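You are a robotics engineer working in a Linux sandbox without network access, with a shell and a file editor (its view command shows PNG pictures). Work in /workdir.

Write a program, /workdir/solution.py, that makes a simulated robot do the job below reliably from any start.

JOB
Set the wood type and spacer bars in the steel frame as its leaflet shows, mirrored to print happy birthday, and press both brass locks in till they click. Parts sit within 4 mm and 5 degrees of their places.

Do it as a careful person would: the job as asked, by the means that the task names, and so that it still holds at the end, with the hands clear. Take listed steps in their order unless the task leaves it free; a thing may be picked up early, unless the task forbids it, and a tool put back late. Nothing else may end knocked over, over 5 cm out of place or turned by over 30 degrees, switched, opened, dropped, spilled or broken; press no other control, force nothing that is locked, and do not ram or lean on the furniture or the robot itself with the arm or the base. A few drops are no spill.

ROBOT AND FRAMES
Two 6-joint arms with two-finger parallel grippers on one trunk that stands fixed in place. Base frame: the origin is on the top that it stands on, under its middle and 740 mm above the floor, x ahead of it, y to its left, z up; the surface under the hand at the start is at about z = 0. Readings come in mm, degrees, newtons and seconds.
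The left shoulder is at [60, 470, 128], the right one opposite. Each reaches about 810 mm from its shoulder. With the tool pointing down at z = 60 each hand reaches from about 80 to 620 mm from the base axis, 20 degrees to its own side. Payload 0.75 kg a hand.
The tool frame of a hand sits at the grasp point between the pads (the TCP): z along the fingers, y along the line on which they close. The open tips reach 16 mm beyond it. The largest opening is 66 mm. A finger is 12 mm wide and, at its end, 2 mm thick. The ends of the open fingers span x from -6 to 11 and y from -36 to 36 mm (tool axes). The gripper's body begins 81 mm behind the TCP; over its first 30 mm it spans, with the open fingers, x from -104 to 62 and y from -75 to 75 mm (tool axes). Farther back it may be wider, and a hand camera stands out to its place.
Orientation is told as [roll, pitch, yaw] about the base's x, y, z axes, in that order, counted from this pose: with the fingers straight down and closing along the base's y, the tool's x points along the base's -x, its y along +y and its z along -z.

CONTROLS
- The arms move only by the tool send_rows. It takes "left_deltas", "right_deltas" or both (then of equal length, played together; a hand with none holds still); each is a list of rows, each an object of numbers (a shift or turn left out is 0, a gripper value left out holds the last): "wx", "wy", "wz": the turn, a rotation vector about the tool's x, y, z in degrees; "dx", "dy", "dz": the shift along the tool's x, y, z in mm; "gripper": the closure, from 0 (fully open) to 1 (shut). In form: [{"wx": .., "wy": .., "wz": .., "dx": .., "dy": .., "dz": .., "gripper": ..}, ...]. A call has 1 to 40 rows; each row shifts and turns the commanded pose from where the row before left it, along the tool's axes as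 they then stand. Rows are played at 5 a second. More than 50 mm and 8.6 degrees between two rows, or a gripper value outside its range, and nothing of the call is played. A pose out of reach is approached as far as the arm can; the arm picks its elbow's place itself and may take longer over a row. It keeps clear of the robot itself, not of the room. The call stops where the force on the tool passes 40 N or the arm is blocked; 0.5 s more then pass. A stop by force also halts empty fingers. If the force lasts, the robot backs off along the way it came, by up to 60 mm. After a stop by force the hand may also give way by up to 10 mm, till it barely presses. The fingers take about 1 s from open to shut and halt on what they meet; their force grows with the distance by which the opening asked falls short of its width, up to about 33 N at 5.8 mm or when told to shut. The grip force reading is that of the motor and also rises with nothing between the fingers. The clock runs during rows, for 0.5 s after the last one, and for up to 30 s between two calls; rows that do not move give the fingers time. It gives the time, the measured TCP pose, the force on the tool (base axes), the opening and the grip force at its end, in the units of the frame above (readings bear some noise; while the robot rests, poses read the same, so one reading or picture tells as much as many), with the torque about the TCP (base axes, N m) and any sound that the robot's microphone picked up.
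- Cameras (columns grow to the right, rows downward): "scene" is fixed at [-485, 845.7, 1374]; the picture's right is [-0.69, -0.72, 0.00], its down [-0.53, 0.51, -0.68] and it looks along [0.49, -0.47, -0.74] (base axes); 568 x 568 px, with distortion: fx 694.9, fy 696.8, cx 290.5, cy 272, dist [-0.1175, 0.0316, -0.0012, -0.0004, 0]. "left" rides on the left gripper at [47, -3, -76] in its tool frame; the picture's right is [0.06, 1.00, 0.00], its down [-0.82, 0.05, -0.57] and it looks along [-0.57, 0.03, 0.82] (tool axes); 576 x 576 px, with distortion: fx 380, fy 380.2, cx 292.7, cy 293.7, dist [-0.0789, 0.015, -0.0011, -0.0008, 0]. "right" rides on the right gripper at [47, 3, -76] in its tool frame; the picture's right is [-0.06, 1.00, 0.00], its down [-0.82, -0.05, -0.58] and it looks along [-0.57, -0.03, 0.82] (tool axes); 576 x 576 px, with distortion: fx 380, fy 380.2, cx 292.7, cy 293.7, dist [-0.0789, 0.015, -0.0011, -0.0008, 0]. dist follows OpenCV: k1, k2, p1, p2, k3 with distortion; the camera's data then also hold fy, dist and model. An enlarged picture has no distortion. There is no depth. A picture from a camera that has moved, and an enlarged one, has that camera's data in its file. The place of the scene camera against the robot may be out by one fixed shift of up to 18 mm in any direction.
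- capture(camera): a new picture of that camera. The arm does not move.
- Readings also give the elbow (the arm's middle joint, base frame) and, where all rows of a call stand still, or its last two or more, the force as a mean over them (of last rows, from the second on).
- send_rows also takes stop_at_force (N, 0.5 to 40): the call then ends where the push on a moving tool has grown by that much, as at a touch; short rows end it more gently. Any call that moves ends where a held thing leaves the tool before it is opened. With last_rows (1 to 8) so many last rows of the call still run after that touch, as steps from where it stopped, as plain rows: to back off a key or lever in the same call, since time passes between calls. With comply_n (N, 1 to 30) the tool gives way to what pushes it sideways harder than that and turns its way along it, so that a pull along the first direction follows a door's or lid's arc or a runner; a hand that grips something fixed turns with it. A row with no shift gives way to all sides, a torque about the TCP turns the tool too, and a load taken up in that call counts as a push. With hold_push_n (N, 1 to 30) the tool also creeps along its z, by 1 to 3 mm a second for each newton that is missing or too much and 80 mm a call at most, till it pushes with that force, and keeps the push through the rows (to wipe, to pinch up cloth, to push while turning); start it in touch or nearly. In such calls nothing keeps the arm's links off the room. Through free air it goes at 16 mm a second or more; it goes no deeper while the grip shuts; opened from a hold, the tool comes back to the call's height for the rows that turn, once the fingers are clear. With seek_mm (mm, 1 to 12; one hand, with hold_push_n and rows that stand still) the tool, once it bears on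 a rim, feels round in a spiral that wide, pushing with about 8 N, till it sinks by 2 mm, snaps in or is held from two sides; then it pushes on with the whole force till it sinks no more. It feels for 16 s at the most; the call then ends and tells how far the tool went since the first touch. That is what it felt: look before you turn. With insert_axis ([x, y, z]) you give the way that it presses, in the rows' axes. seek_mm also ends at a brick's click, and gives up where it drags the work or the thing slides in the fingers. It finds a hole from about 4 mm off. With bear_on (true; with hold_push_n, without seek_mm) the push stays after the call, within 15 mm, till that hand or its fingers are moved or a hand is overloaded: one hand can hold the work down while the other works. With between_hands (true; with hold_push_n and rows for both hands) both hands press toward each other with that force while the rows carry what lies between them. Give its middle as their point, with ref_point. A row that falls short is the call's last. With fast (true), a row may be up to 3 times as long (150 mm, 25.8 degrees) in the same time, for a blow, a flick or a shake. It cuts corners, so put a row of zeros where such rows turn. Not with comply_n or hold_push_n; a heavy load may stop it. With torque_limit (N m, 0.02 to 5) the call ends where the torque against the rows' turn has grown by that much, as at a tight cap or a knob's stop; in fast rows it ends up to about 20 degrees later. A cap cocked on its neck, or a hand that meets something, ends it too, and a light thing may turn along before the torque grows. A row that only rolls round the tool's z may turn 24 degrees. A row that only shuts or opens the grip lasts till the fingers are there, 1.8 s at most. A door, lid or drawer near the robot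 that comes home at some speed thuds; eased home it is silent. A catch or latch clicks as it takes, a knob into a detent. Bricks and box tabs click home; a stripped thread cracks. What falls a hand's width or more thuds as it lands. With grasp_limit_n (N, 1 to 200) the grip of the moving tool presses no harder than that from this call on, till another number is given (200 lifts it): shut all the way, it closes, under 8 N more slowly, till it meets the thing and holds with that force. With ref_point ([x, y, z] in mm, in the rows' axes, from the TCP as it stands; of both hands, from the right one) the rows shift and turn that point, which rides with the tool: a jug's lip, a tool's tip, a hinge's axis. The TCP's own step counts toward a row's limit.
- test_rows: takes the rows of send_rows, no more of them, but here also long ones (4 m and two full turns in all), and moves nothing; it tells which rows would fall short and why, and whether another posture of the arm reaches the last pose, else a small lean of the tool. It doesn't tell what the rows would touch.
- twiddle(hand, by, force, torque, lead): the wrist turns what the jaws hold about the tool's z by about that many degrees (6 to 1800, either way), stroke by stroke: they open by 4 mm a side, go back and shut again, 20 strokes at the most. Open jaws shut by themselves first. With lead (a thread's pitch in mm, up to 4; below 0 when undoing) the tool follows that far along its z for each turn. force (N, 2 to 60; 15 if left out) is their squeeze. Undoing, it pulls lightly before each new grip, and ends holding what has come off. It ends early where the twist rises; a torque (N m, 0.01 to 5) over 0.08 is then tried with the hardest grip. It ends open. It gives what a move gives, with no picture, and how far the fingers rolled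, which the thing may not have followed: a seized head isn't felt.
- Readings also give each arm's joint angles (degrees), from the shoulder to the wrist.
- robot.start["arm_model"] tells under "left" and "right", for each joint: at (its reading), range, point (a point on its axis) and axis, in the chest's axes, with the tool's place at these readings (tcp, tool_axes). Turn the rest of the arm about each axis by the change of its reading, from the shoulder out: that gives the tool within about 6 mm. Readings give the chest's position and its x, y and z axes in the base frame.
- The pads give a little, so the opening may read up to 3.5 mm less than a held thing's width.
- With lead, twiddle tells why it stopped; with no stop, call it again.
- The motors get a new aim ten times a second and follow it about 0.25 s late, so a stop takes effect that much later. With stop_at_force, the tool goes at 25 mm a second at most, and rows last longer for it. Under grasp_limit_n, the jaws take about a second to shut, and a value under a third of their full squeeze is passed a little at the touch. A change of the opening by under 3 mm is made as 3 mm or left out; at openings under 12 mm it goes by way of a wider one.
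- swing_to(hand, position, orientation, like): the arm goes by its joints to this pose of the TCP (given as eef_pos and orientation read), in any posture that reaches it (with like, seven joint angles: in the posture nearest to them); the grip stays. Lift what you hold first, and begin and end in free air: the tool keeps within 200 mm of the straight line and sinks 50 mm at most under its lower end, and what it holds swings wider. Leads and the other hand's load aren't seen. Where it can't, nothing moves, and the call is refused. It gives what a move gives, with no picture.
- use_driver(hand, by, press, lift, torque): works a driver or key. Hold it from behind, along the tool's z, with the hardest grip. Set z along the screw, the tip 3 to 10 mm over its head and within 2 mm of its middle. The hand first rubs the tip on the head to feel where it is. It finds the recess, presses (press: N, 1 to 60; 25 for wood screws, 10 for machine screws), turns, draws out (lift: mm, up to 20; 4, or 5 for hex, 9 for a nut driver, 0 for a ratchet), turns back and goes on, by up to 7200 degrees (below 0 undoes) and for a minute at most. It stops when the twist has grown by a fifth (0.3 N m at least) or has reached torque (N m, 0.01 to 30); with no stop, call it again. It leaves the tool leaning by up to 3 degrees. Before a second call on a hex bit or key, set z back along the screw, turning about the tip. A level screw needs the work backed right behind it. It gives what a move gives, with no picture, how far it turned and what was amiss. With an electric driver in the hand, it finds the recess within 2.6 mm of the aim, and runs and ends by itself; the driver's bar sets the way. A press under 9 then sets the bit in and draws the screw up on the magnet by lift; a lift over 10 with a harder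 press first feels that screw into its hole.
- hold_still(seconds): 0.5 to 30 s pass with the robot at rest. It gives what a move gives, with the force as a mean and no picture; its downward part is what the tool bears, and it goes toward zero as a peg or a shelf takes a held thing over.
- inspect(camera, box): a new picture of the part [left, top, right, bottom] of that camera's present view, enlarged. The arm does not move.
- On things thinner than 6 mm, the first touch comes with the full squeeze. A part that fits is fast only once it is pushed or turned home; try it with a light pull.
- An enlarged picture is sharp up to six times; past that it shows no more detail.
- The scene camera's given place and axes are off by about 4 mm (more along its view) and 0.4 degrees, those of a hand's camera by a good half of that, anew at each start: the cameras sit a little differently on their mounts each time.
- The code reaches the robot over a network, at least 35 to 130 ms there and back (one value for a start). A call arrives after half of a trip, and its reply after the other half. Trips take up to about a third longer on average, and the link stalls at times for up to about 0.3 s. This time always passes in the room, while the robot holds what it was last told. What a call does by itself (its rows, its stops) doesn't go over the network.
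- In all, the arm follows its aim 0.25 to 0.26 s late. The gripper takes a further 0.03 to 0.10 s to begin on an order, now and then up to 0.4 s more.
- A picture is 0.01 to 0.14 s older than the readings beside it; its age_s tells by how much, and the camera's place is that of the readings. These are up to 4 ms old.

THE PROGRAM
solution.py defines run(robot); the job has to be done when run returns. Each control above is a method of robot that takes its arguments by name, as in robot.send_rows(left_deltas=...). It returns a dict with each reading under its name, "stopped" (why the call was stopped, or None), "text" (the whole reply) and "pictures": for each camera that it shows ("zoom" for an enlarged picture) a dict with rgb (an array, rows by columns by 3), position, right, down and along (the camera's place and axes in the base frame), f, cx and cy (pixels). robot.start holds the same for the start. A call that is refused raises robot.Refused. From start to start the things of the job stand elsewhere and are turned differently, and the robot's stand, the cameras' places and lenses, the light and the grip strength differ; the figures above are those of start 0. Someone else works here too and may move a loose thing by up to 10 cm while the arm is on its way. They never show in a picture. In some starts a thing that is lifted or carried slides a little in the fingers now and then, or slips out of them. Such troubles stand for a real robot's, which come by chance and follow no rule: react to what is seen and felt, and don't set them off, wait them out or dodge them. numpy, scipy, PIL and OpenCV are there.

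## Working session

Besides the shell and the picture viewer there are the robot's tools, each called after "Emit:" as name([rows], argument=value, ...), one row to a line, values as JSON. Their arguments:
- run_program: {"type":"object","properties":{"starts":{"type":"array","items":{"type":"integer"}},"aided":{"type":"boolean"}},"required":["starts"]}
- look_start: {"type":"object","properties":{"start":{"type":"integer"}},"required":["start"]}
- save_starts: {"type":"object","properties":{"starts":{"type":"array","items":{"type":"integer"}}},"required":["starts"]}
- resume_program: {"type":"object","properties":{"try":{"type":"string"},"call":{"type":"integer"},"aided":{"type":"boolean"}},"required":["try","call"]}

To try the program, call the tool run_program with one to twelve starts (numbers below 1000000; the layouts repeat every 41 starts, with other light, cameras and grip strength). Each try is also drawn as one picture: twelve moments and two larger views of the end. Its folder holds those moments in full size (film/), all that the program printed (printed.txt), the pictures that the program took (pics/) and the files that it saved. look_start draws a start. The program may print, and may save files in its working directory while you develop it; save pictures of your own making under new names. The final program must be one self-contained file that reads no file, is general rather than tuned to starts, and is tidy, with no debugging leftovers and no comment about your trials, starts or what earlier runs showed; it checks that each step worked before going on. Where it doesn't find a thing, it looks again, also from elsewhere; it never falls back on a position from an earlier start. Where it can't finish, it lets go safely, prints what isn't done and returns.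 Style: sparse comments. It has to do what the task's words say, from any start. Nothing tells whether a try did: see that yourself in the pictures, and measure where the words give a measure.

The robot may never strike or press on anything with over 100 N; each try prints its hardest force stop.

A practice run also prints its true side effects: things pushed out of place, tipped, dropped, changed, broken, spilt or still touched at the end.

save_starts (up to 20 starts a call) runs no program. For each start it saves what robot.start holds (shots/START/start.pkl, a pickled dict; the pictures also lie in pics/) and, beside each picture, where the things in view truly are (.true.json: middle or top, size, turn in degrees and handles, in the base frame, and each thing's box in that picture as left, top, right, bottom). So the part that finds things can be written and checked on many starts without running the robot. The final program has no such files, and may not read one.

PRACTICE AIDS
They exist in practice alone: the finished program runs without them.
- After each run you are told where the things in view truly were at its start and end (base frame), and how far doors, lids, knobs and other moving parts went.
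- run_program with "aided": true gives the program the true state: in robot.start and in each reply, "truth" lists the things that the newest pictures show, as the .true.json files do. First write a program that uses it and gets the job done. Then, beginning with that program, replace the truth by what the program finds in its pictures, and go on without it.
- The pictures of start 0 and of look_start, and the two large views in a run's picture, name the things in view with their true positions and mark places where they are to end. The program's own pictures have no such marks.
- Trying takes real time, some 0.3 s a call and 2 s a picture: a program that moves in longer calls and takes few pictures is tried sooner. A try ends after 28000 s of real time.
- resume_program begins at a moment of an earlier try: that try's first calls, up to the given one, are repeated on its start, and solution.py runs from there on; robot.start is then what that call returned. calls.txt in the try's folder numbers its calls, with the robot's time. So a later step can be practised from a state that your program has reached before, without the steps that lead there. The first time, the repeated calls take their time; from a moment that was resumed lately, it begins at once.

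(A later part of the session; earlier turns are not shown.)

```bash
cd /workdir/w; cat src/c_wfind.py src/d_arm.py
```

```text
RESTS = dict(up=EYE, side=Rx(90), other_side=Rx(-90), end=Ry(90), other_end=Ry(-90), down=Rx(180))
YAWS = np.array([pose(Rz(a)) for a in range(0, 360, 12)])


class Thing:
    def __init__(self, part, T, score=0.0, slot=None):
        self.part, self.T, self.score, self.slot = part, T, score, slot
        self.lead, self.quality, self.whole, self.close, self.tries, self.slide = 0.0, 0.0, 1.0, False, 0, 0.0

    @property
    def p(self):
        return self.T[:3, 3]

    @property
    def box(self):
        return self.T @ self.part.bulk[0], self.part.bulk[1]

    @property
    def upright(self):
        return self.T[2, 2] > 0.75

    @property
    def strength(self):
        return self.score / dict(block=125, lock=170, bar=450)[self.part.kind]

    @property
    def likely(self):
        return self.strength > 0.64

    @property
    def sure(self):
        return self.strength > 1 and self.lead > 20 and self.whole > 0.9

    def overlaps(self, other):
        mine, its = (apply(t.T, 0.5 * t.part.rim[0] * (1, 1.8 if t.part.kind == "bar" else 1, 1)) for t in (self, other))
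        rise = (other.p - self.p) * EYE[2]
        return min(distance(mine + rise, other.box).min(), distance(its - rise, self.box).min()) < 0

    def like(self, other):
        """Whether the two would be handled alike."""
        same_way = angle(self.T[:3, 2], other.T[:3, 2]) < 40 or self.part.kind == "bar"
        if not (self.upright or other.upright):
            return same_way and self.part.kind == other.part.kind
        turned = self.T[:3, 0] @ other.T[:3, 0]
        return same_way and self.part is other.part and (abs(turned) if self.part.twofold else turned) > 0.8


def step(x, low, high):
    return np.clip((x - low) / (high - low), 0, 1)


class Finder(Plan):
    """Finds parts in a view by trying their edges, ink and colours at all likely poses."""

    def __init__(self, view, centre, reach, rests_at):
        super().__init__(view, centre, SLAB + 14, reach, 1.0)
        self.rests_at = rests_at
        L = cv2.GaussianBlur(np.log(self.warp(view.rgb).astype(np.float32) + 10), (0, 0), 0.8)
        red, yellow = L[..., 0] - L[..., 1], 2.2 * L[..., 1] - L[..., 2] - 1.2 * L[..., 0]
        usual = np.median(yellow[self.free > 0]) if self.free.any() else 0.0
        yellow = yellow - usual
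        grey = L[..., :2].mean(2)
        dark = np.tanh(cv2.morphologyEx(grey, cv2.MORPH_BLACKHAT, np.ones((11, 11), np.uint8)) / 0.3)
        brass = step(yellow, 0.3, 0.55)
        glare, bright = step(L[..., 1], 5.45, 5.53), step(L[..., 0], 5.5, 5.56)
        ruddy = cv2.morphologyEx((red - 0.8 * yellow) * self.free, cv2.MORPH_TOPHAT, np.ones((35, 35), np.uint8))
        self.orange = step(ruddy, 0.1, 0.22) * step(L[..., 0], 4.2, 4.6) * step(0.1 * bright - yellow, -0.06, 0) * self.free
        dull = 1 - step(L[..., 0], 3.6, 4.3)
        wood = 0.6 * np.maximum(step(yellow, 0, 0.12), 0.4 * glare) - 0.2 - 0.8 * dark - dull
        colours = [wood - brass - self.orange, 2 * dark - 0.7, 1.2 * brass + 0.4 * glare * (1 - brass) - 0.4 - dull,
                   1.2 * self.orange - 0.6, wood + 0.3 * (self.orange - brass)]
        busy = [cv2.blur(cv2.blur(np.maximum(m - 0.25, 0), (37, 37)), (21, 21)) for m in self.maps]
        self.busy = np.max([np.sqrt(np.abs(busy[k] * busy[k + 4])) for k in range(4)], 0) * self.free
        self.maps = (np.array([m - 0.3 for m in self.maps] + colours) * self.free).astype(np.float32)

    def probes(self, part, T):
        """For poses T of a part: where to look in which map, and with what weight."""
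        R, p = T[:, :3, :3].transpose(0, 2, 1), T[:, None, :3, 3]
        eye = (self.view.eye - p) @ T[:, :3, :3]
        P, D = part.rim
        seen = ((np.abs(P) > part.half - 0.01) & (np.sign(P) * eye > np.abs(P))).any(2)
        uv, k = self.edges(P @ R + p, D @ R)
        length = np.sqrt(1 - (unit(eye - P) * D).sum(2) ** 2) * 8 * part.half.sum() / len(P)
        S = part.spots
        area = np.maximum((unit(eye - S[:, :3]) * S[:, 3:6]).sum(2), 0) * S[:, 6] * 0.2
        kind = np.where((S[:, 7] == WOOD) & ((S[:, 3:6] @ R)[..., 2] < 0.6), SHADED_WOOD, S[:, 7].astype(int))
        return np.hstack([uv, self.flat(S[:, :3] @ R + p)]), np.hstack([k, kind]), np.hstack([seen * length, area])

    def scan(self, part, T, reach, stride):
        """The best level shift of each pose, with its score."""
        uv, k, w = self.probes(part, T)
        order = np.argsort(w == 0, axis=1, kind="stable")[:, :(w > 0).sum(1).max()]
        pick = np.arange(len(T))[:, None], order
        uv, k, w = np.round(uv[pick]).astype(int) - reach, k[pick], w[pick].astype(np.float32)
        w *= ((uv >= 0) & (uv < self.size - 2 * reach)).all(2)
        uv = np.clip(uv, 0, self.size - 2 * reach - 1)
        windows = sliding_window_view(self.maps, (2 * reach + 1,) * 2, (1, 2))[..., ::stride, ::stride]
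        n = windows.shape[-1]
        score = (w[:, None] @ windows[k, uv[..., 1], uv[..., 0]].reshape(*k.shape, -1))[:, 0]
        best, T = score.argmax(1), T.copy()
        T[:, :2, 3] += np.column_stack([best % n, best // n]) * stride - reach
        return score.max(1), T

    def likeness(self, part, T):
        """How well a part's face shows its letter or its ribs."""
        facing = unit(self.view.eye - apply(T, (0, 0, part.half[2]))) @ T[:3, 2]
        if part.kind == "bar" or facing < 0.2:
            return 0
        if part.kind == "block":
            (match,), (seen,) = self.view.letter_match(part, T[None])
            return 150 * facing * seen * (match - 0.6) * (seen >= 0.3)
        u = np.arange(-17.5, 17.5, 0.5)
        P = apply(T, grid((-2.5, 0, 2.5), u, part.half[2:]))
        seen = self.view.sees(P).mean()
        line = sample(self.view.log, self.view.project(P)[None])[0, :, 1].reshape(3, -1).mean(0)
        line = line - np.polyval(np.polyfit(u, line, 3), u)
        ribs = abs(line @ np.exp(2j * np.pi * u / 5)) / len(u) / (line.std() + 0.02)
        return 200 * min(2 * facing, 1) * seen * (ribs - 0.22) * (seen >= 0.3)

    def settle(self, part, T, others, loose):
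        """Fits a part to the edges and scores it."""
        A = np.kron(np.eye(2), T[:3, :3].T)
        cov = A @ doubt(3, 3, 1.5 + loose / 3, loose, loose, 5) @ A.T
        k = self.view.f / norm(self.view.eye - T[:3, 3])
        fit = self.view.fit(part, T, cov, (1.5 * k, k, max(1, 0.6 * k), max(0.8, 0.4 * k)), others)
        uv, k, w = self.probes(part, fit.T[None])
        colour = [sample(self.maps[c], uv[:, k[0] == c])[0] @ w[0, k[0] == c] for c in set(k[0]) if c >= WOOD]
        body = fit.seen[:part.body].sum()
        edges = (fit.match[:body] - 0.35).sum() * 8 * part.half.sum() / part.body + (fit.match[body:] - 0.35).sum()
        off = untwist(inv(T) @ fit.T)
        thing = Thing(part, fit.T, edges + sum(colour) + self.likeness(part, fit.T) - off @ inv(cov) @ off)
        thing.quality = fit.quality
        thing.whole = self.view.sees(apply(fit.T, part.P[:part.body])).mean()
        return thing

    def identify(self, uv, any_rest=False, others=()):
        """The best explanation of what lies near a point of the plan."""
        xy = self.origin + uv
        tries = []
        for lean, ground, loose in self.rests_at(xy):
            for part in PARTS.values():
                if part.kind == "bar":
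                    continue
                rests = ["up"]
                if part.kind == "lock":
                    rests += ["end", "side"] if any_rest else ["end"]
                elif part.name in ("I", "H", "flower") and loose < 2:
                    rests += ["side", "end", "down"] if any_rest else ["side"]
                elif any_rest and loose < 2:
                    rests += ["side", "other_side"]
                T = np.vstack([shift(*xy, ground + part.drop(RESTS[rest])) @ pose(lean)
                               @ YAWS[:15 if part.twofold and rest in ("up", "down") or part.kind == "lock" else 30] @ pose(RESTS[rest])
                               for rest in rests])
                score, T = self.scan(part, T, 14, 2)
                tries += [(score[i], part, T[i], loose) for i in np.argsort(-score)[:4]]
        tries.sort(key=lambda t: -t[0])
        if tries[0][0] < 25:
            return None
        closer = []
        for _, part, T, loose in tries[:24]:
            turns = np.array([pose(Rz(a) @ T[:3, :3], T[:3, 3]) for a in (-6, -3, 0, 3, 6)])
            score, turns = self.scan(part, turns, 3, 1)
            closer.append((score.max(), part, turns[score.argmax()], loose))
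        closer.sort(key=lambda t: -t[0])
        things = [self.settle(part, T, others, loose) for _, part, T, loose in closer[:7]]
        return self.best(things + [self.turned_over(t) for t in things if t.part.kind == "lock"])

    def turned_over(self, thing):
        other = copy.copy(thing)
        other.T = thing.T @ pose(Ry(180))
        other.score += self.likeness(thing.part, other.T) - self.likeness(thing.part, thing.T)
        return other

    @staticmethod
    def best(things):
        best = max(things, key=lambda t: t.score)
        best.lead = best.score - max([t.score for t in things if not best.like(t)] + [0.6 * best.score])
        return best

    def bars(self):
        bar, out = PARTS["bar"], []
        n, labels = cv2.connectedComponents(cv2.morphologyEx((self.orange > 0.5).astype(np.uint8), cv2.MORPH_OPEN, np.ones((5, 5))))
        for label in range(1, n):
            uv = np.argwhere(labels == label)[:, ::-1]
            if len(uv) < 700:
                continue
            axis = np.linalg.eigh(np.cov(uv.T))[1][:, 1]
            mid = self.origin + uv.mean(0)
            if any(distance(np.r_[mid, t.p[2]], t.box) < 5 for t in out):
                continue
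            yaw, rests, tries = np.degrees(np.arctan2(-axis[0], axis[1])), self.rests_at(mid), []
            rests += [(EYE, SLAB / 2, 3.0) for _, ground, _ in rests if ground == 0]
            for (lean, ground, loose), rest in itertools.product(rests, (EYE, Ry(90))):
                incline = abs(lean[2] @ Rz(yaw)[:, 1])
                lean = turn(untwist(pose(lean))[3:] * 0.085 / max(incline, 0.085))
                T = [pose(lean @ Rz(yaw + a) @ rest, (*mid, ground + bar.drop(rest))) @ shift(y=s)
                     for a in (-6, -3, 0, 3, 6) for s in range(-66, 67, 12)]
                score, T = self.scan(bar, np.array(T), 6, 2)
                if score.max() > 40:
                    tries.append(self.settle(bar, T[score.argmax()], (), loose))
            out += [self.best(tries)] if tries else []
        return [t for t in out if t.score > 200 and t.quality > 0.4]

    def fallen(self, part, uv, drop):
        """The best pose of a part that came to rest anyhow near a point of the plan; drop sets poses down on the ground."""
        if part.kind == "bar":
            T = [pose(Rz(a) @ Rx(b) @ Ry(c)) @ shift(y=d) for a, b, c, d in grid(range(0, 180, 4), (-7, 0, 7), (-25, 0, 25), range(-72, 73, 24))]
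        else:
            leans = [EYE] + [turn(a * Rz(d)[:, 0]) for a in (20, 38) for d in range(0, 360, 45)]
            T = [pose(lean @ Rz(a) @ rest) for lean in leans for a in range(0, 360, 15) for rest in RESTS.values()]
        T = shift(*self.origin + uv, self.z) @ np.array(T)
        nods = np.array([pose(turn(a)) for a in np.vstack([[0, 0, 0], EYE, -EYE]) * (2.5 if part.kind == "bar" else 7)])
        for reach, stride, keep in ((14, 2, 60), (4, 1, 30), (3, 1, 12)):
            score, T = map(np.concatenate, zip(*[self.scan(part, drop(T[i:i + 200]), reach, stride) for i in range(0, len(T), 200)]))
            best = T[np.argsort(-score - 8 * (np.abs(T[:, 2, :3]).max(1) > 0.997))[:keep]]
            T = (best[:, None] @ nods).reshape(-1, 4, 4)
        return max((self.settle(part, T, (), 4.0) for T in drop(best)), key=lambda t: t.score)

    def confirm(self, thing, others=()):
        """A known thing, fitted anew."""
        T = np.array([pose(Rz(a) @ thing.T[:3, :3], thing.p) for a in (-3, 0, 3)])
        score, T = self.scan(thing.part, T, 6, 1)
        return self.settle(thing.part, T[score.argmax()], others, 1.5)

    def outline(self, box):
        hull = cv2.convexHull(np.round(self.flat(corners(box))).astype(np.int32))
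        return cv2.fillConvexPoly(np.zeros((self.size,) * 2, np.uint8), hull, 1)

    def erase(self, thing):
        mask = self.outline(thing.box)
        self.maps[:, cv2.erode(mask, np.ones((5, 5))) > 0] = -0.1
        self.busy[cv2.dilate(mask, np.ones((17, 17))) > 0] = 0

    def everything(self, any_rest=False, seeds=()):
        found = self.bars()
        for thing in found:
            self.erase(thing)
        seeds = [np.round(p[:2] - self.origin).astype(int) for p in seeds]
        while seeds or self.busy.max() > 0.022:
            uv = seeds.pop() if seeds else np.array(np.unravel_index(self.busy.argmax(), self.busy.shape)[::-1])
            thing = self.identify(uv, any_rest)
            cv2.circle(self.busy, uv.tolist(), 18, 0, -1)
            if thing and thing.score > 25 and not thing.sure and np.abs(thing.p[:2] - self.origin - uv).max() > 10:
                again = self.identify(np.round(thing.p[:2] - self.origin), any_rest)
                thing = again if again and again.score > thing.score else thing
            if thing and thing.score > 40:
                found.append(thing)
                self.erase(thing)
        return found


UPPER, FORE, HAND, BEND = 305.85, 300.0, 199.75, 11.23
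LIMITS = np.array([[-120, 76.5], [-104, 70], [2, 178], [-175, 175], [-105, 126], [-175, 175.0]])
EASY = np.array([[-113, 75], [-97, 65], [28, 158], [-110, 110], [12, 121], [-168, 168.0]])


def adjoint(T):
    """Carries a small shift and turn (mm, degrees) out of T's axes."""
    R, p = T[:3, :3], T[:3, 3]
    A = np.zeros((6, 6))
    A[:3, :3] = A[3:, 3:] = R
    A[:3, 3:] = np.radians(np.cross(p, R.T).T)
    return A


class Model:
    """An arm's kinematics, and how its true place differs from its readings, learnt from pictures of the frame."""

    SPREAD = np.array([15, 2, 2, 4, 3, 4] + [100, 100, 3] + [0.3, 0.3, 0.3] + [0.4, 0.4, 0.4])
    NOISE = doubt(0.6, 0.6, 0.6, 0.15, 0.15, 0.15)

    def __init__(self, side):
        self.side, self.shoulder = side, np.array([60, 470 * side, 128.0])
        self.forget()

    def forget(self):
        s = self.side
        axes = [[0.0598 * s, -0.8166, -0.5742], [0.9982, 0.0489 * s, 0.0344 * s], [0, -0.5752, 0.818]]
        self.mount = pose(Rotation.from_matrix(axes).as_matrix(), (47, -3 * s, -76))
        self.x, self.cov = np.zeros(len(self.SPREAD)), np.diag(self.SPREAD ** 2)
        self.sightings = []

    def chain(self, q):
        A = Rz(-self.side * q[0])
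        B = A @ Ry(q[1] + q[2])
        C = B @ Rz(-self.side * q[3])
        R = C @ Ry(q[4]) @ Rz(-self.side * q[5])
        elbow = self.shoulder + UPPER * (A @ Ry(q[1] + BEND))[:, 2]
        wrist = elbow + FORE * B[:, 2]
        axes = np.array([-self.side * A[:, 2], A[:, 1], A[:, 1], -self.side * B[:, 2], C[:, 1], -self.side * R[:, 2]])
        return pose(R, wrist + HAND * R[:, 2]), axes, np.array([self.shoulder] * 2 + [elbow] + [wrist] * 3)

    def forward(self, q):
        return self.chain(q)[0]

    def inverse(self, T):
        R, s = T[:3, :3], self.side
        w = T[:3, 3] - HAND * R[:, 2] - self.shoulder
        c = (w @ w - UPPER ** 2 - FORE ** 2) / (2 * UPPER * FORE)
        if abs(c) > 1:
            return None
        e = np.arccos(c)
        q0 = -s * np.degrees(np.arctan2(w[1], w[0]))
        q1 = np.degrees(np.arctan2(np.hypot(w[0], w[1]), w[2]) - np.arctan2(FORE * np.sin(e), UPPER + FORE * c)) - BEND
        q2 = np.degrees(e) + BEND
        M = (Rz(-s * q0) @ Ry(q1 + q2)).T @ R
        wrist = -s * np.arctan2(M[1, 2], M[0, 2]), np.arccos(np.clip(M[2, 2], -1, 1)), -s * np.arctan2(M[2, 1], -M[2, 0])
        return np.r_[q0, q1, q2, np.degrees(wrist)]

    def loads(self, q):
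        """How far each joint's outer mass hangs off its axis."""
        T, axes, points = self.chain(q)
        lever = np.cross(T[:3, 3] - 100 * T[:3, 2] - points, (0, 0, -1))
        out = np.zeros((6, 3))
        out[[1, 2, 3, 4], [0, 1, 2, 2]] = ((lever * axes).sum(1) / (0.1, 400, 300, 100, 100, 100))[1:5]
        return out

    def tool(self, q):
        return shift(*self.x[6:9]) @ self.forward(q + self.x[:6] + self.loads(q) @ self.x[12:])

    def joints(self, T):
        """The joint readings at which the tool truly stands at T."""
        q = self.inverse(shift(*-self.x[6:9]) @ T)
        return None if q is None else q - self.x[:6] - self.loads(q - self.x[:6]) @ self.x[12:]

    def camera(self, q):
        """The camera's pose, and how it moves (in its own axes) with each learnt value."""
        load = self.loads(q)
        T, axes, points = self.chain(q + self.x[:6] + load @ self.x[12:])
        C = T @ self.mount @ pose(turn(self.x[9:12]))
        R, J = C[:3, :3], np.zeros((6, len(self.x)))
        J[:3, :6], J[3:, :6] = np.radians(np.cross(axes, C[:3, 3] - points) @ R).T, (axes @ R).T
        J[:3, 6:9], J[3:, 9:12], J[:, 12:] = R.T, EYE, J[:, :6] @ load
        return shift(*self.x[6:9]) @ C, J

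    def camera_doubt(self, q):
        J = self.camera(q)[1]
        return J @ self.cov @ J.T + self.NOISE

    def learn(self, q, C, info):
        """Takes in that the camera stood at C, as sure as info says."""
        self.sightings.append((q, C, inv(inv(info + 1e-6 * np.eye(6)) + self.NOISE)))
        self.solve()

    def solve(self):
        """Fits the learnt values to all sightings. Returns how badly each one fits."""
        for _ in range(3):
            A, b = np.diag(self.SPREAD ** -2.0), -self.x / self.SPREAD ** 2
            misfits = []
            for q, C, weight in self.sightings:
                model, J = self.camera(q)
                r = untwist(inv(model) @ C)
                misfits.append(r @ weight @ r)
                if len(self.sightings) > 4:
                    weight = weight / (1 + misfits[-1] / 30)
                A, b = A + J.T @ weight @ J, b + J.T @ weight @ r
            self.cov = inv(A)
            self.x = self.x + self.cov @ b
        return np.array(misfits)


BODY = np.vstack([
    grid(np.linspace(-40, 62, 7), np.linspace(-75, 75, 9), (-81,)), grid((-40, 10, 62), (-75, 0, 75), (-115,)),
    grid((-60, -80, -104), np.linspace(-45, 45, 5), (-88,)), grid((-104,), (-45, 0, 45), (-135,)),
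    grid((40, 55), (-20, 0, 20), (-74,)), grid((-45, 45), (-45, 45), (-160, -200, -235))])
FINGER = np.array([(x, y, 16 - d) for d in (0, 4, 9, 15, 22, 30, 40, 52, 66, 82) for y in (0.04 * d, 1.5 + 0.32 * d)
                   for x in np.linspace(-1.5 - 0.17 * d, 8.6 + 0.24 * d, 3)])


def fingers(opening):
    one = FINGER + (0, opening / 2, 0)
    return np.vstack([one, one * (1, -1, 1)])


class Arm(Model):
    """Moves an arm. Weight and friction leave each joint short of its aim, so aims lead by that much."""

    PLAY = np.array([0.32, 0.1, 0.42, 0.13, 0.08, 0.28])
    SAG = np.array([0.97, 0.6, 0.48])

    def __init__(self, robot, name):
        super().__init__(1 if name == "left" else -1)
        self.robot, self.name = robot, name
        self.read(robot.start)
        self.goal, self.aim, self.adrift = self.q, self.aim_for(self.q), False
        self.held, self.lost, self.clicks = None, None, 0

    @property
    def T(self):
        return self.tool(self.q)

    def read(self, reply):
        R = Rotation.from_euler("xyz", reply[self.name + "_orientation"], degrees=True).as_matrix()
        self.q = self.inverse(pose(R @ DOWN, reply[self.name + "_eef_pos"]))
        if self.q is None:
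            self.q = np.delete(np.array(reply[self.name + "_joint angles"], float), 2)
        self.opening = reply[self.name + "_opening"]
        self.reply = reply

    def reaches(self, T, ease=0):
        """The joints for a pose if it lies within the arm's easy range, by ease degrees."""
        q = self.joints(T)
        spare = ease * np.array([0.25, 0.5, 1, 1, 1, 1])
        return q if q is not None and (q > EASY[:, 0] + spare).all() and (q < EASY[:, 1] - spare).all() else None

    def cramped(self, q):
        p = self.forward(q)[:3, 3]
        return p[0] < 190 or norm(p[:2] - self.shoulder[:2]) < 215 or q[2] > 138

    def objection(self, qs):
        """Why the robot, which keeps clear of itself, would cut a path short, if it would."""
        if not any(self.cramped(q) for q in qs):
            return None
        text = self.robot.test_rows(**{self.name + "_deltas": self.rows(qs)})["text"]
        return text if "fall short" in text else None

    def aim_for(self, q):
        return self.forward(q - self.loads(q) @ self.SAG)

    def rows(self, qs):
        aim, rows = self.aim, []
        for q in qs:
            T = self.aim_for(q)
            rows.append(dict(zip(("dx", "dy", "dz", "wx", "wy", "wz"), untwist(inv(aim) @ T).round(5).tolist())))
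            aim = T
        return rows

    def send(self, rows, **options):
        try:
            self.read(self.robot.send_rows(**{self.name + "_deltas": rows}, **options))
        except self.robot.Refused as reason:
            raise Mishap(f"a move was refused: {reason}")
        self.clicks += any(sound in str(self.reply.get("heard")) for sound in ("snap", "click"))
        if self.reply["stopped"]:
            self.goal, self.aim, self.adrift = self.q, self.aim_for(self.q), True
        if self.held and self.opening < self.held.width - 6:
            self.lost, self.held = Thing(self.held.part, self.T @ inv(self.held.G)), None
            raise Mishap(f"the {self.lost.part.name} slipped out of the hand")
        if self.reply["stopped"]:
            raise Mishap("the arm was stopped")

    def follow(self, qs, openings=(), touching=False, **options):
        """Plays joint waypoints, and openings given with the numbers of their rows."""
        aims, lead, last = [], np.zeros(6), self.goal
        for q in qs:
            lead = np.clip(lead + (q - last) / 0.03, -1, 1)
            aims.append(q + lead * (self.PLAY + 0.5 * np.abs(self.loads(q)[:, 0])))
            last = q
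        rows = self.rows(aims + [aims[-1], aims[-1], last])
        for i, opening in openings:
            rows[i]["gripper"] = float(np.clip(1 - opening / 66, 0, 1))
        for i in range(0, len(rows), 40):
            self.send(rows[i:i + 40], **options)
        self.goal, self.aim = last, self.aim_for(last)
        off = self.T[:3, 3] - self.tool(last)[:3, 3]
        held_up = 11 < norm(off) < 25 and off[2] > -0.4 * norm(off) and not options.get("fast")
        if not touching and not held_up:
            trust = 1.0 if self.adrift or np.abs(last - self.q).max() > 1.7 else 0.3
            self.goal, self.aim, self.adrift = self.q, self.aim_for(last + trust * (self.q - last)), False

    def swings(self, qs):
        """Waypoints along a path that is straight in the joints, eased at both ends."""
        qs = np.array([self.goal, *qs])
        fine = np.vstack([qs[:1]] + [np.linspace(a, b, 9)[1:] for a, b in zip(qs, qs[1:])])
        poses = [self.forward(q) for q in fine]
        steps = np.array([untwist(inv(a) @ b) for a, b in zip(poses, poses[1:])])
        time = np.r_[0, np.cumsum(np.abs(np.column_stack([norm(steps[:, :3], axis=1), steps[:, 3:]]) / (38, 7, 7, 14)).max(1) + 1e-6)]
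        n = int(time[-1]) + 4
        speed = np.minimum(np.minimum(np.arange(n) + 0.7, n - np.arange(n) - 0.6) / 2.2, 1)
        ticks = np.cumsum(speed) / speed.sum() * time[-1]
        return list(np.column_stack([np.interp(ticks, time, joint) for joint in fine.T]))

    def glide(self, path, pace=8, **options):
        """Goes along straight lines through true poses, pace mm a row. A number in the path is an opening to take there."""
        qs, openings, last = [], [], self.tool(self.goal)
        for T in path:
            if np.isscalar(T):
                qs += [qs[-1]] * 3 if qs else [self.goal]
                openings.append((len(qs) - 1, T))
                qs.append(qs[-1])
                continue
            d = untwist(inv(last) @ T)
            n = int(max(norm(d[:3]), 3 * norm(d[3:])) / pace) + 1
            qs += [self.joints(last @ twist(d * (i + 1) / n)) for i in range(n)]
            last = T
        if any(q is None or (q < LIMITS[:, 0]).any() or (q > LIMITS[:, 1]).any() for q in qs):
            raise Mishap("a straight move is out of reach")
        self.follow(qs, openings, **options)

    def settle(self, path, within=2.0):
        """Goes along a path in free air, and corrects what friction has left."""
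        for _ in range(4):
            self.glide(path, 10)
            path = path[-1:]
            off = untwist(inv(path[0]) @ self.T)
            if norm(off[:3]) < within and norm(off[3:]) < 0.6 * within:
                break
        if norm(off[:3]) > 5:
            raise Mishap("something is in the hand's way")

    def view(self):
        view = View(self.robot.capture(camera=self.name)["pictures"][self.name], self.camera(self.q)[0])
        view.tool = view.T @ inv(self.mount)
        for P in finger_points(self.opening, 1.0):
            view.cover(view.free, apply(view.tool, P))
        return view


def find_fingers(view, arm):
    """How far the fingers appear from where the camera's mount puts them."""
    view, shape, cov = view.unmasked(), finger_shape(arm.opening), doubt(3, 3, 3, 0.02, 0.02, 0.02)
    fits = [view.fit(shape, view.tool @ shift(x, y), cov, (6, 4, 2.5, 1.5, 1), mean=view.tool) for x, y in grid((-2, 0, 2), (-2, 0, 2))]
    return (inv(view.tool) @ max(fits, key=lambda f: f.quality).T)[:3, 3]
```

```bash
cd /workdir/w; cat src/e_bench.py
```

```text
def octagon(x, y, apothem, top):
    return [(pose(Rz(a), (x, y, top / 2)), np.array([apothem, 0.415 * apothem, top / 2])) for a in (0, 45, 90, 135)]


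ROBOT = octagon(0, 0, 55, 25) + octagon(0, 0, 30, 600)
for y in (-470, 470):
    ROBOT += octagon(60, y, 98, 14) + octagon(60, y, 68, 190)
TABLE = span(-400, 1200, -900, 900, -100, 0)


def aslant(attempt):
    """The side to look from: from above at first, then from another side each time."""
    return unit(np.array([np.cos(2.1 * attempt), np.sin(2.1 * attempt), 3])) if attempt else EYE[2]


class Obstacles:
    def __init__(self, boxes):
        T = np.array([b[0] for b in boxes])
        self.R, self.p, self.half = T[:, :3, :3], T[:, :3, 3], np.array([b[1] for b in boxes])

    def gaps(self, P, among=slice(None)):
        d = np.abs((P - self.p[among, None]) @ self.R[among]) - self.half[among, None]
        return norm(np.maximum(d, 0), axis=2) + np.minimum(d.max(2), 0)

    def clearance(self, P):
        mid = P.mean(0)
        near = self.gaps(mid[None])[:, 0] < norm(P - mid, axis=1).max() + 30
        return self.gaps(P, near).min() if near.any() else 30.0

    def room(self, T, opening, spare=5):
        """How clear a hand is of everything; its body keeps some more distance than its fingers."""
        return min(self.clearance(apply(T, fingers(opening))), self.clearance(apply(T, BODY)) - spare)


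class Bench:
    """What is known of the work place, and the ways to look at it and to move about in it."""

    def __init__(self, robot):
        self.robot = robot
        self.arms = [Arm(robot, "left"), Arm(robot, "right")]
        self.frame, self.slab = None, None
        self.things, self.placed = [], []
        self.active = None

    def leaflet(self):
        _, x1, y0, y1 = self.slab or (0, 480, -50, 50)
        return moved(pose(Ry(15), (x1 - 2, (y0 + y1) / 2, 0)), [span(0, 120, -217, 217, 0, 340)])

    def set_parts(self):
        return [Thing(t.part, self.frame @ t.T).box for t in self.placed]

    def obstacles(self, without=None):
        boxes = [TABLE, *ROBOT, *self.leaflet(), *[t.box for t in self.things if t is not without]]
        if self.slab:
            boxes += [span(*self.slab, 0, SLAB), *moved(self.frame, FRAME.solids), *self.set_parts()]
        else:
            boxes += [span(0, 700, -600, 600, 0, 35)]
        return Obstacles(boxes)

    def rests_at(self, xy):
        """How a part may rest at a place: its lean, the ground's height, and how unsure that lean is."""
        x0, x1, y0, y1 = self.slab
        out = np.array([x0 - xy[0], xy[0] - x1, y0 - xy[1], xy[1] - y1])
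        rests = [(EYE, SLAB, 1.0)] * int(out.max() < 14) + [(EYE, 0.0, 1.0)] * int(out.max() > 0)
        if out.max() < 28:
            rests += [((Ry(-22), Ry(22), Rx(22), Rx(-22))[k], 5.5, 5.0) for k in np.flatnonzero(out > -12)]
        return rests

    def use(self, arm):
        """Clears the middle of the other arm."""
        if self.active is not arm:
            self.active = other = self.arms[arm.side > 0]
            self.travel(other, pose(DOWN, (250, other.side * 340, 230)))
            self.active = arm

    def routes(self, arm, T, opening):
        """Lists of joint waypoints from here to T that keep the hand and its load clear."""
        goal = arm.reaches(T)
        if goal is None:
            return
        obstacles, here = self.obstacles(), arm.tool(arm.goal)
        load = apply(inv(arm.held.G), arm.held.part.rim[0]) if arm.held else np.zeros((1, 3))

        def room(q):
            T = arm.tool(q)
            return min(obstacles.room(T, max(opening, arm.opening)), obstacles.clearance(apply(T, load)))

        def lifted(T, z, reach=None):
            p = T[:3, 3] if reach is None else arm.shoulder + reach * unit((T[:3, 3] - arm.shoulder) * (1, 1, 0))
            return arm.reaches(pose(T[:3, :3], (*p[:2], max(z, T[2, 3]))))

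        hubs = [arm.reaches(pose(Rz(arm.side * a) @ DOWN, (300, arm.side * 230, z))) for z in (120, 190) for a in (0, -90, 90)]
        ways = [[]] + [[lifted(here, z), lifted(T, z)] for z in (100, 140, 200)]
        ways += [[lifted(here, z), lifted(here, z, 330), *via, lifted(T, z, 330), lifted(T, z)]
                 for via in [[]] + [[hub] for hub in hubs] for z in (110, 190)]
        first, last, tight = room(arm.goal), room(goal), []
        for way in ways:
            qs = [arm.goal] + [q for q in way if q is not None] + [goal]
            path = np.vstack([np.linspace(a, b, int(np.abs(b - a) @ (0.5, 0.5, 0.4, 0.2, 0.2, 0.1)) + 2) for a, b in zip(qs, qs[1:])])
            gone = np.minimum(first - 1 + 0.8 * np.abs(path - path[0]).sum(1), last - 1 + 0.8 * np.abs(path - goal).sum(1))
            worst = min(room(q) - min(18, need) for q, need in zip(path, gone))
            if worst >= 0:
                yield arm.swings(qs[1:])
            elif worst > -13:
                tight.append((-worst, qs[1:]))
        for _, qs in sorted(tight, key=lambda t: t[0]):
            yield arm.swings(qs)

    def route(self, arm, T, opening, onward=()):
        """The first route that the robot accepts, as well as the poses to be taken after it."""
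        for qs in itertools.islice(self.routes(arm, T, opening), 8):
            objection = arm.objection(qs[::len(qs) // 30 + 1] + qs[-1:] + [arm.joints(T) for T in onward])
            if objection is None:
                return qs
            if "no clear posture" in objection:
                break
        return None

    def travel(self, arm, T, opening=None):
        self.use(arm)
        qs = self.route(arm, T, opening or 0)
        if qs is None:
            raise Mishap("no clear way for the arm")
        arm.follow(qs, [] if opening is None else [(0, opening)], fast=True)
        if norm(arm.T[:3, 3] - T[:3, 3]) > 20:
            raise Mishap("the arm did not get through")

    def outlooks(self, arm, point, far, toward=EYE[2]):
        """Hand poses from which the camera sees a point from about the given side, best first."""
        ray = arm.mount[:3, :3] @ unit(np.array([0, -0.28, 1]))
        found = []
        for yaw, tilt in itertools.product(range(0, 360, 15), range(-30, 31, 10)):
            R = Rz(yaw) @ Ry(tilt) @ DOWN
            T = pose(R, point - R @ (far * ray + arm.mount[:3, 3]))
            q = arm.reaches(T, 4)
            if q is not None and abs(q[3]) < 80:
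                found.append((angle(-R @ ray, toward) + 0.03 * np.abs(q - arm.q).sum(), T))
        obstacles = self.obstacles()
        return ((cost, T) for cost, T in sorted(found, key=lambda f: f[0]) if obstacles.room(T, 66) > 15)

    def look(self, arm, point, far, toward=EYE[2]):
        for _, T in itertools.islice(self.outlooks(arm, point, far, toward), 0, 60, 3):
            try:
                self.travel(arm, T, None if arm.held else 66)
                return arm.view()
            except Mishap:
                if arm.lost:
                    raise
        return None

    def nearest_arm(self, p):
        return self.arms[int(p[1] < 0)]

    def calibrate(self, arm, attempt):
        """Learns from several pictures of the frame where the hand and its camera truly are. Tells whether they agree."""
        s = arm.side
        arm.forget()
        guesses = [(300, 0), (320, 110 * s), (320, -90 * s), (220, 0), (400, 0)]
        for guess in ([] if self.frame is None else [self.frame[:2, 3]]) + guesses:
            view = self.look(arm, np.array([guess[0], guess[1] + 30 * s, 20]), 310 - 20 * attempt, aslant(attempt))
            fit = view and search_frame(view, guess)
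            if fit and fit.quality > 0.5 and len(fit.match) > 130:
                break
        else:
            return False
        if self.frame is None:
            self.frame = level(fit.T, SLAB)
        tips = []
        for step in ((0, 60, 130, -90, 0), (0, 40, 120, 0, 0), (0, 30, 120, 90, 25), (0, -20, 95, 90, 25), None):
            if fit.quality > 0.5:
                A = adjoint(inv(fit.T) @ view.T)
                tips.append(find_fingers(view, arm))
                arm.learn(arm.q, self.frame @ inv(fit.T) @ view.T, A.T @ fit.info @ A / 10)
            if step is None:
                break
            x, y, z, yaw, tilt = step
            T = self.frame @ pose(Rz(s * yaw) @ Ry(tilt) @ DOWN, (x, s * y, z + 12 * attempt))
            self.travel(arm, next(M @ T for M in (shift(y=s * d) for d in range(0, 200, 20)) if arm.reaches(M @ T, 5) is not None))
            view = arm.view()
            fit = max(search_frame(view, self.frame[:2, 3], 40), track(view, FRAME, self.frame, doubt(9, 9, 9, 3, 3, 3), spread=3.0),
                      key=lambda f: f.score)
        arm.mount = shift(*-np.median(tips, 0)) @ arm.mount
        return (arm.solve() < 15).sum() >= 4

    def align(self):
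        """Turns and shifts all that was learnt so that the two shoulders stand where they truly do."""
        left, right = feet = [arm.shoulder + arm.x[6:9] * (1, 1, 0) for arm in self.arms]
        yaw = np.degrees(np.arctan2(*(left - right)[:2]))
        M = shift(*(self.arms[0].shoulder + self.arms[1].shoulder) / 2) @ pose(Rz(yaw)) @ shift(*-(left + right) / 2)
        self.frame = M @ self.frame
        for arm, foot in zip(self.arms, feet):
            arm.x[0] -= arm.side * yaw
            arm.x[6:8] = (apply(M, foot) - arm.shoulder)[:2]

    def measure_slab(self, views):
        """The slab's sides are where grey turns to the table's colour."""
        centre, reach, mm = self.frame[:2, 3], 560, 2.0
        sums, counts = 0, 0
        for view in views:
            plan = Plan(view, centre, SLAB, reach, mm)
            red = plan.warp(view.log[..., 0] - view.log[..., 1])
            xy = np.dstack(np.meshgrid(*[np.arange(plan.size) * mm] * 2)) + plan.origin
            good = cv2.erode(plan.free, np.ones((7, 7))) * (norm(xy - view.eye[:2], axis=2) < 260)
            slopes = np.array([cv2.Sobel(red, -1, 1, 0, ksize=5), cv2.Sobel(red, -1, 0, 1, ksize=5)])
            sums, counts = sums + np.tanh(slopes / 4) * good, counts + good
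        slopes, offsets = sums / np.maximum(counts, 1), np.arange(plan.size) * mm - reach
        sides = []
        for axis, (least, across) in enumerate(((95, 380), (200, 120))):
            band = np.abs(offsets) < across
            profile = slopes[0][band].sum(0) if axis == 0 else slopes[1][:, band].sum(1)
            sides += [centre[axis] + offsets[(s * profile * (s * offsets > least) * (s * offsets < 2.6 * least)).argmax()] for s in (-1, 1)]
        self.slab = tuple(sides)

    def notice(self, view, centre, reach, target=None):
        """Brings the list of loose things up to date from a picture."""
        for box in [*ROBOT, *self.leaflet(), *moved(self.frame, [span(-82, 82, -98, 98, 0, RIM)]), *self.set_parts()]:
            view.cover(view.free, corners(box))
        finder = Finder(view, centre, reach, self.rests_at)
        kept = []
        for thing in self.things:
            P = apply(thing.T, thing.part.rim[0])
            others = [t.box for t in self.things if t is not thing]
            inside = (np.abs(finder.flat(P) - finder.size / 2) < finder.size / 2 - 8).all(1)
            shown = (view.sees(P) & inside & ~hidden(P, view.eye, others)).mean()
            settled = thing.sure and thing is not target
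            least = 0.4 * min(thing.score, 150) if settled else -45
            if shown > 0.8 and (not thing.likely or finder.confirm(thing, others).score < least):
                continue
            kept.append(thing)
            if settled:
                finder.erase(thing)
        seeds = [target.p] if target and target.part.kind != "bar" else []
        found = [t for t in finder.everything(target is not None, seeds) if -30 < t.p[0] < 640 and abs(t.p[1]) < 580
                 and norm((t.p - self.nearest_arm(t.p).shoulder)[:2]) > 115]
        for thing in found:
            ray = view.eye - thing.p
            sunk = min(ground for _, ground, _ in self.rests_at(thing.p)) - corners(thing.box)[:, 2].min() - 0.7
            thing.T = shift(*ray / ray[2] * np.clip(sunk, 0, 3)) @ thing.T
            thing.close = norm(ray) < 210 and thing.whole > 0.9
        if target in kept:
            least = 0.5 * target.score / max(target.strength, 1)
            found = [t for t in found if not t.overlaps(target) or t.whole > 0.6 and t.score > least]
            kept = [t for t in kept if t is not target or not any(f.overlaps(target) for f in found)]
        self.things = []
        for thing in sorted(kept + found, key=lambda t: -t.strength * (2 if t.close and t in found else 1)):
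            if not any(thing.overlaps(t) for t in self.things):
                self.things.append(thing)
        return [t for t in found if t in self.things]

    def survey_views(self, arm, attempt=0):
        for x, y in ((470, 90), (470, 310), (310, 390), (140, 320), (100, 150), (290, 200)):
            view = self.look(arm, np.array([x, arm.side * y, 20.0]), 300, aslant(attempt))
            if view:
                yield view

    def explore(self):
        for attempt in range(4):
            self.frame = None
            if all(self.calibrate(arm, attempt) for arm in self.arms):
                break
        else:
            raise Failure("the steel frame cannot be made out")
        self.align()
        views = [view for arm in self.arms[::-1] for view in self.survey_views(arm)]
        self.measure_slab(views)
        for view in views:
            self.notice(view, view.eye, 250)
```

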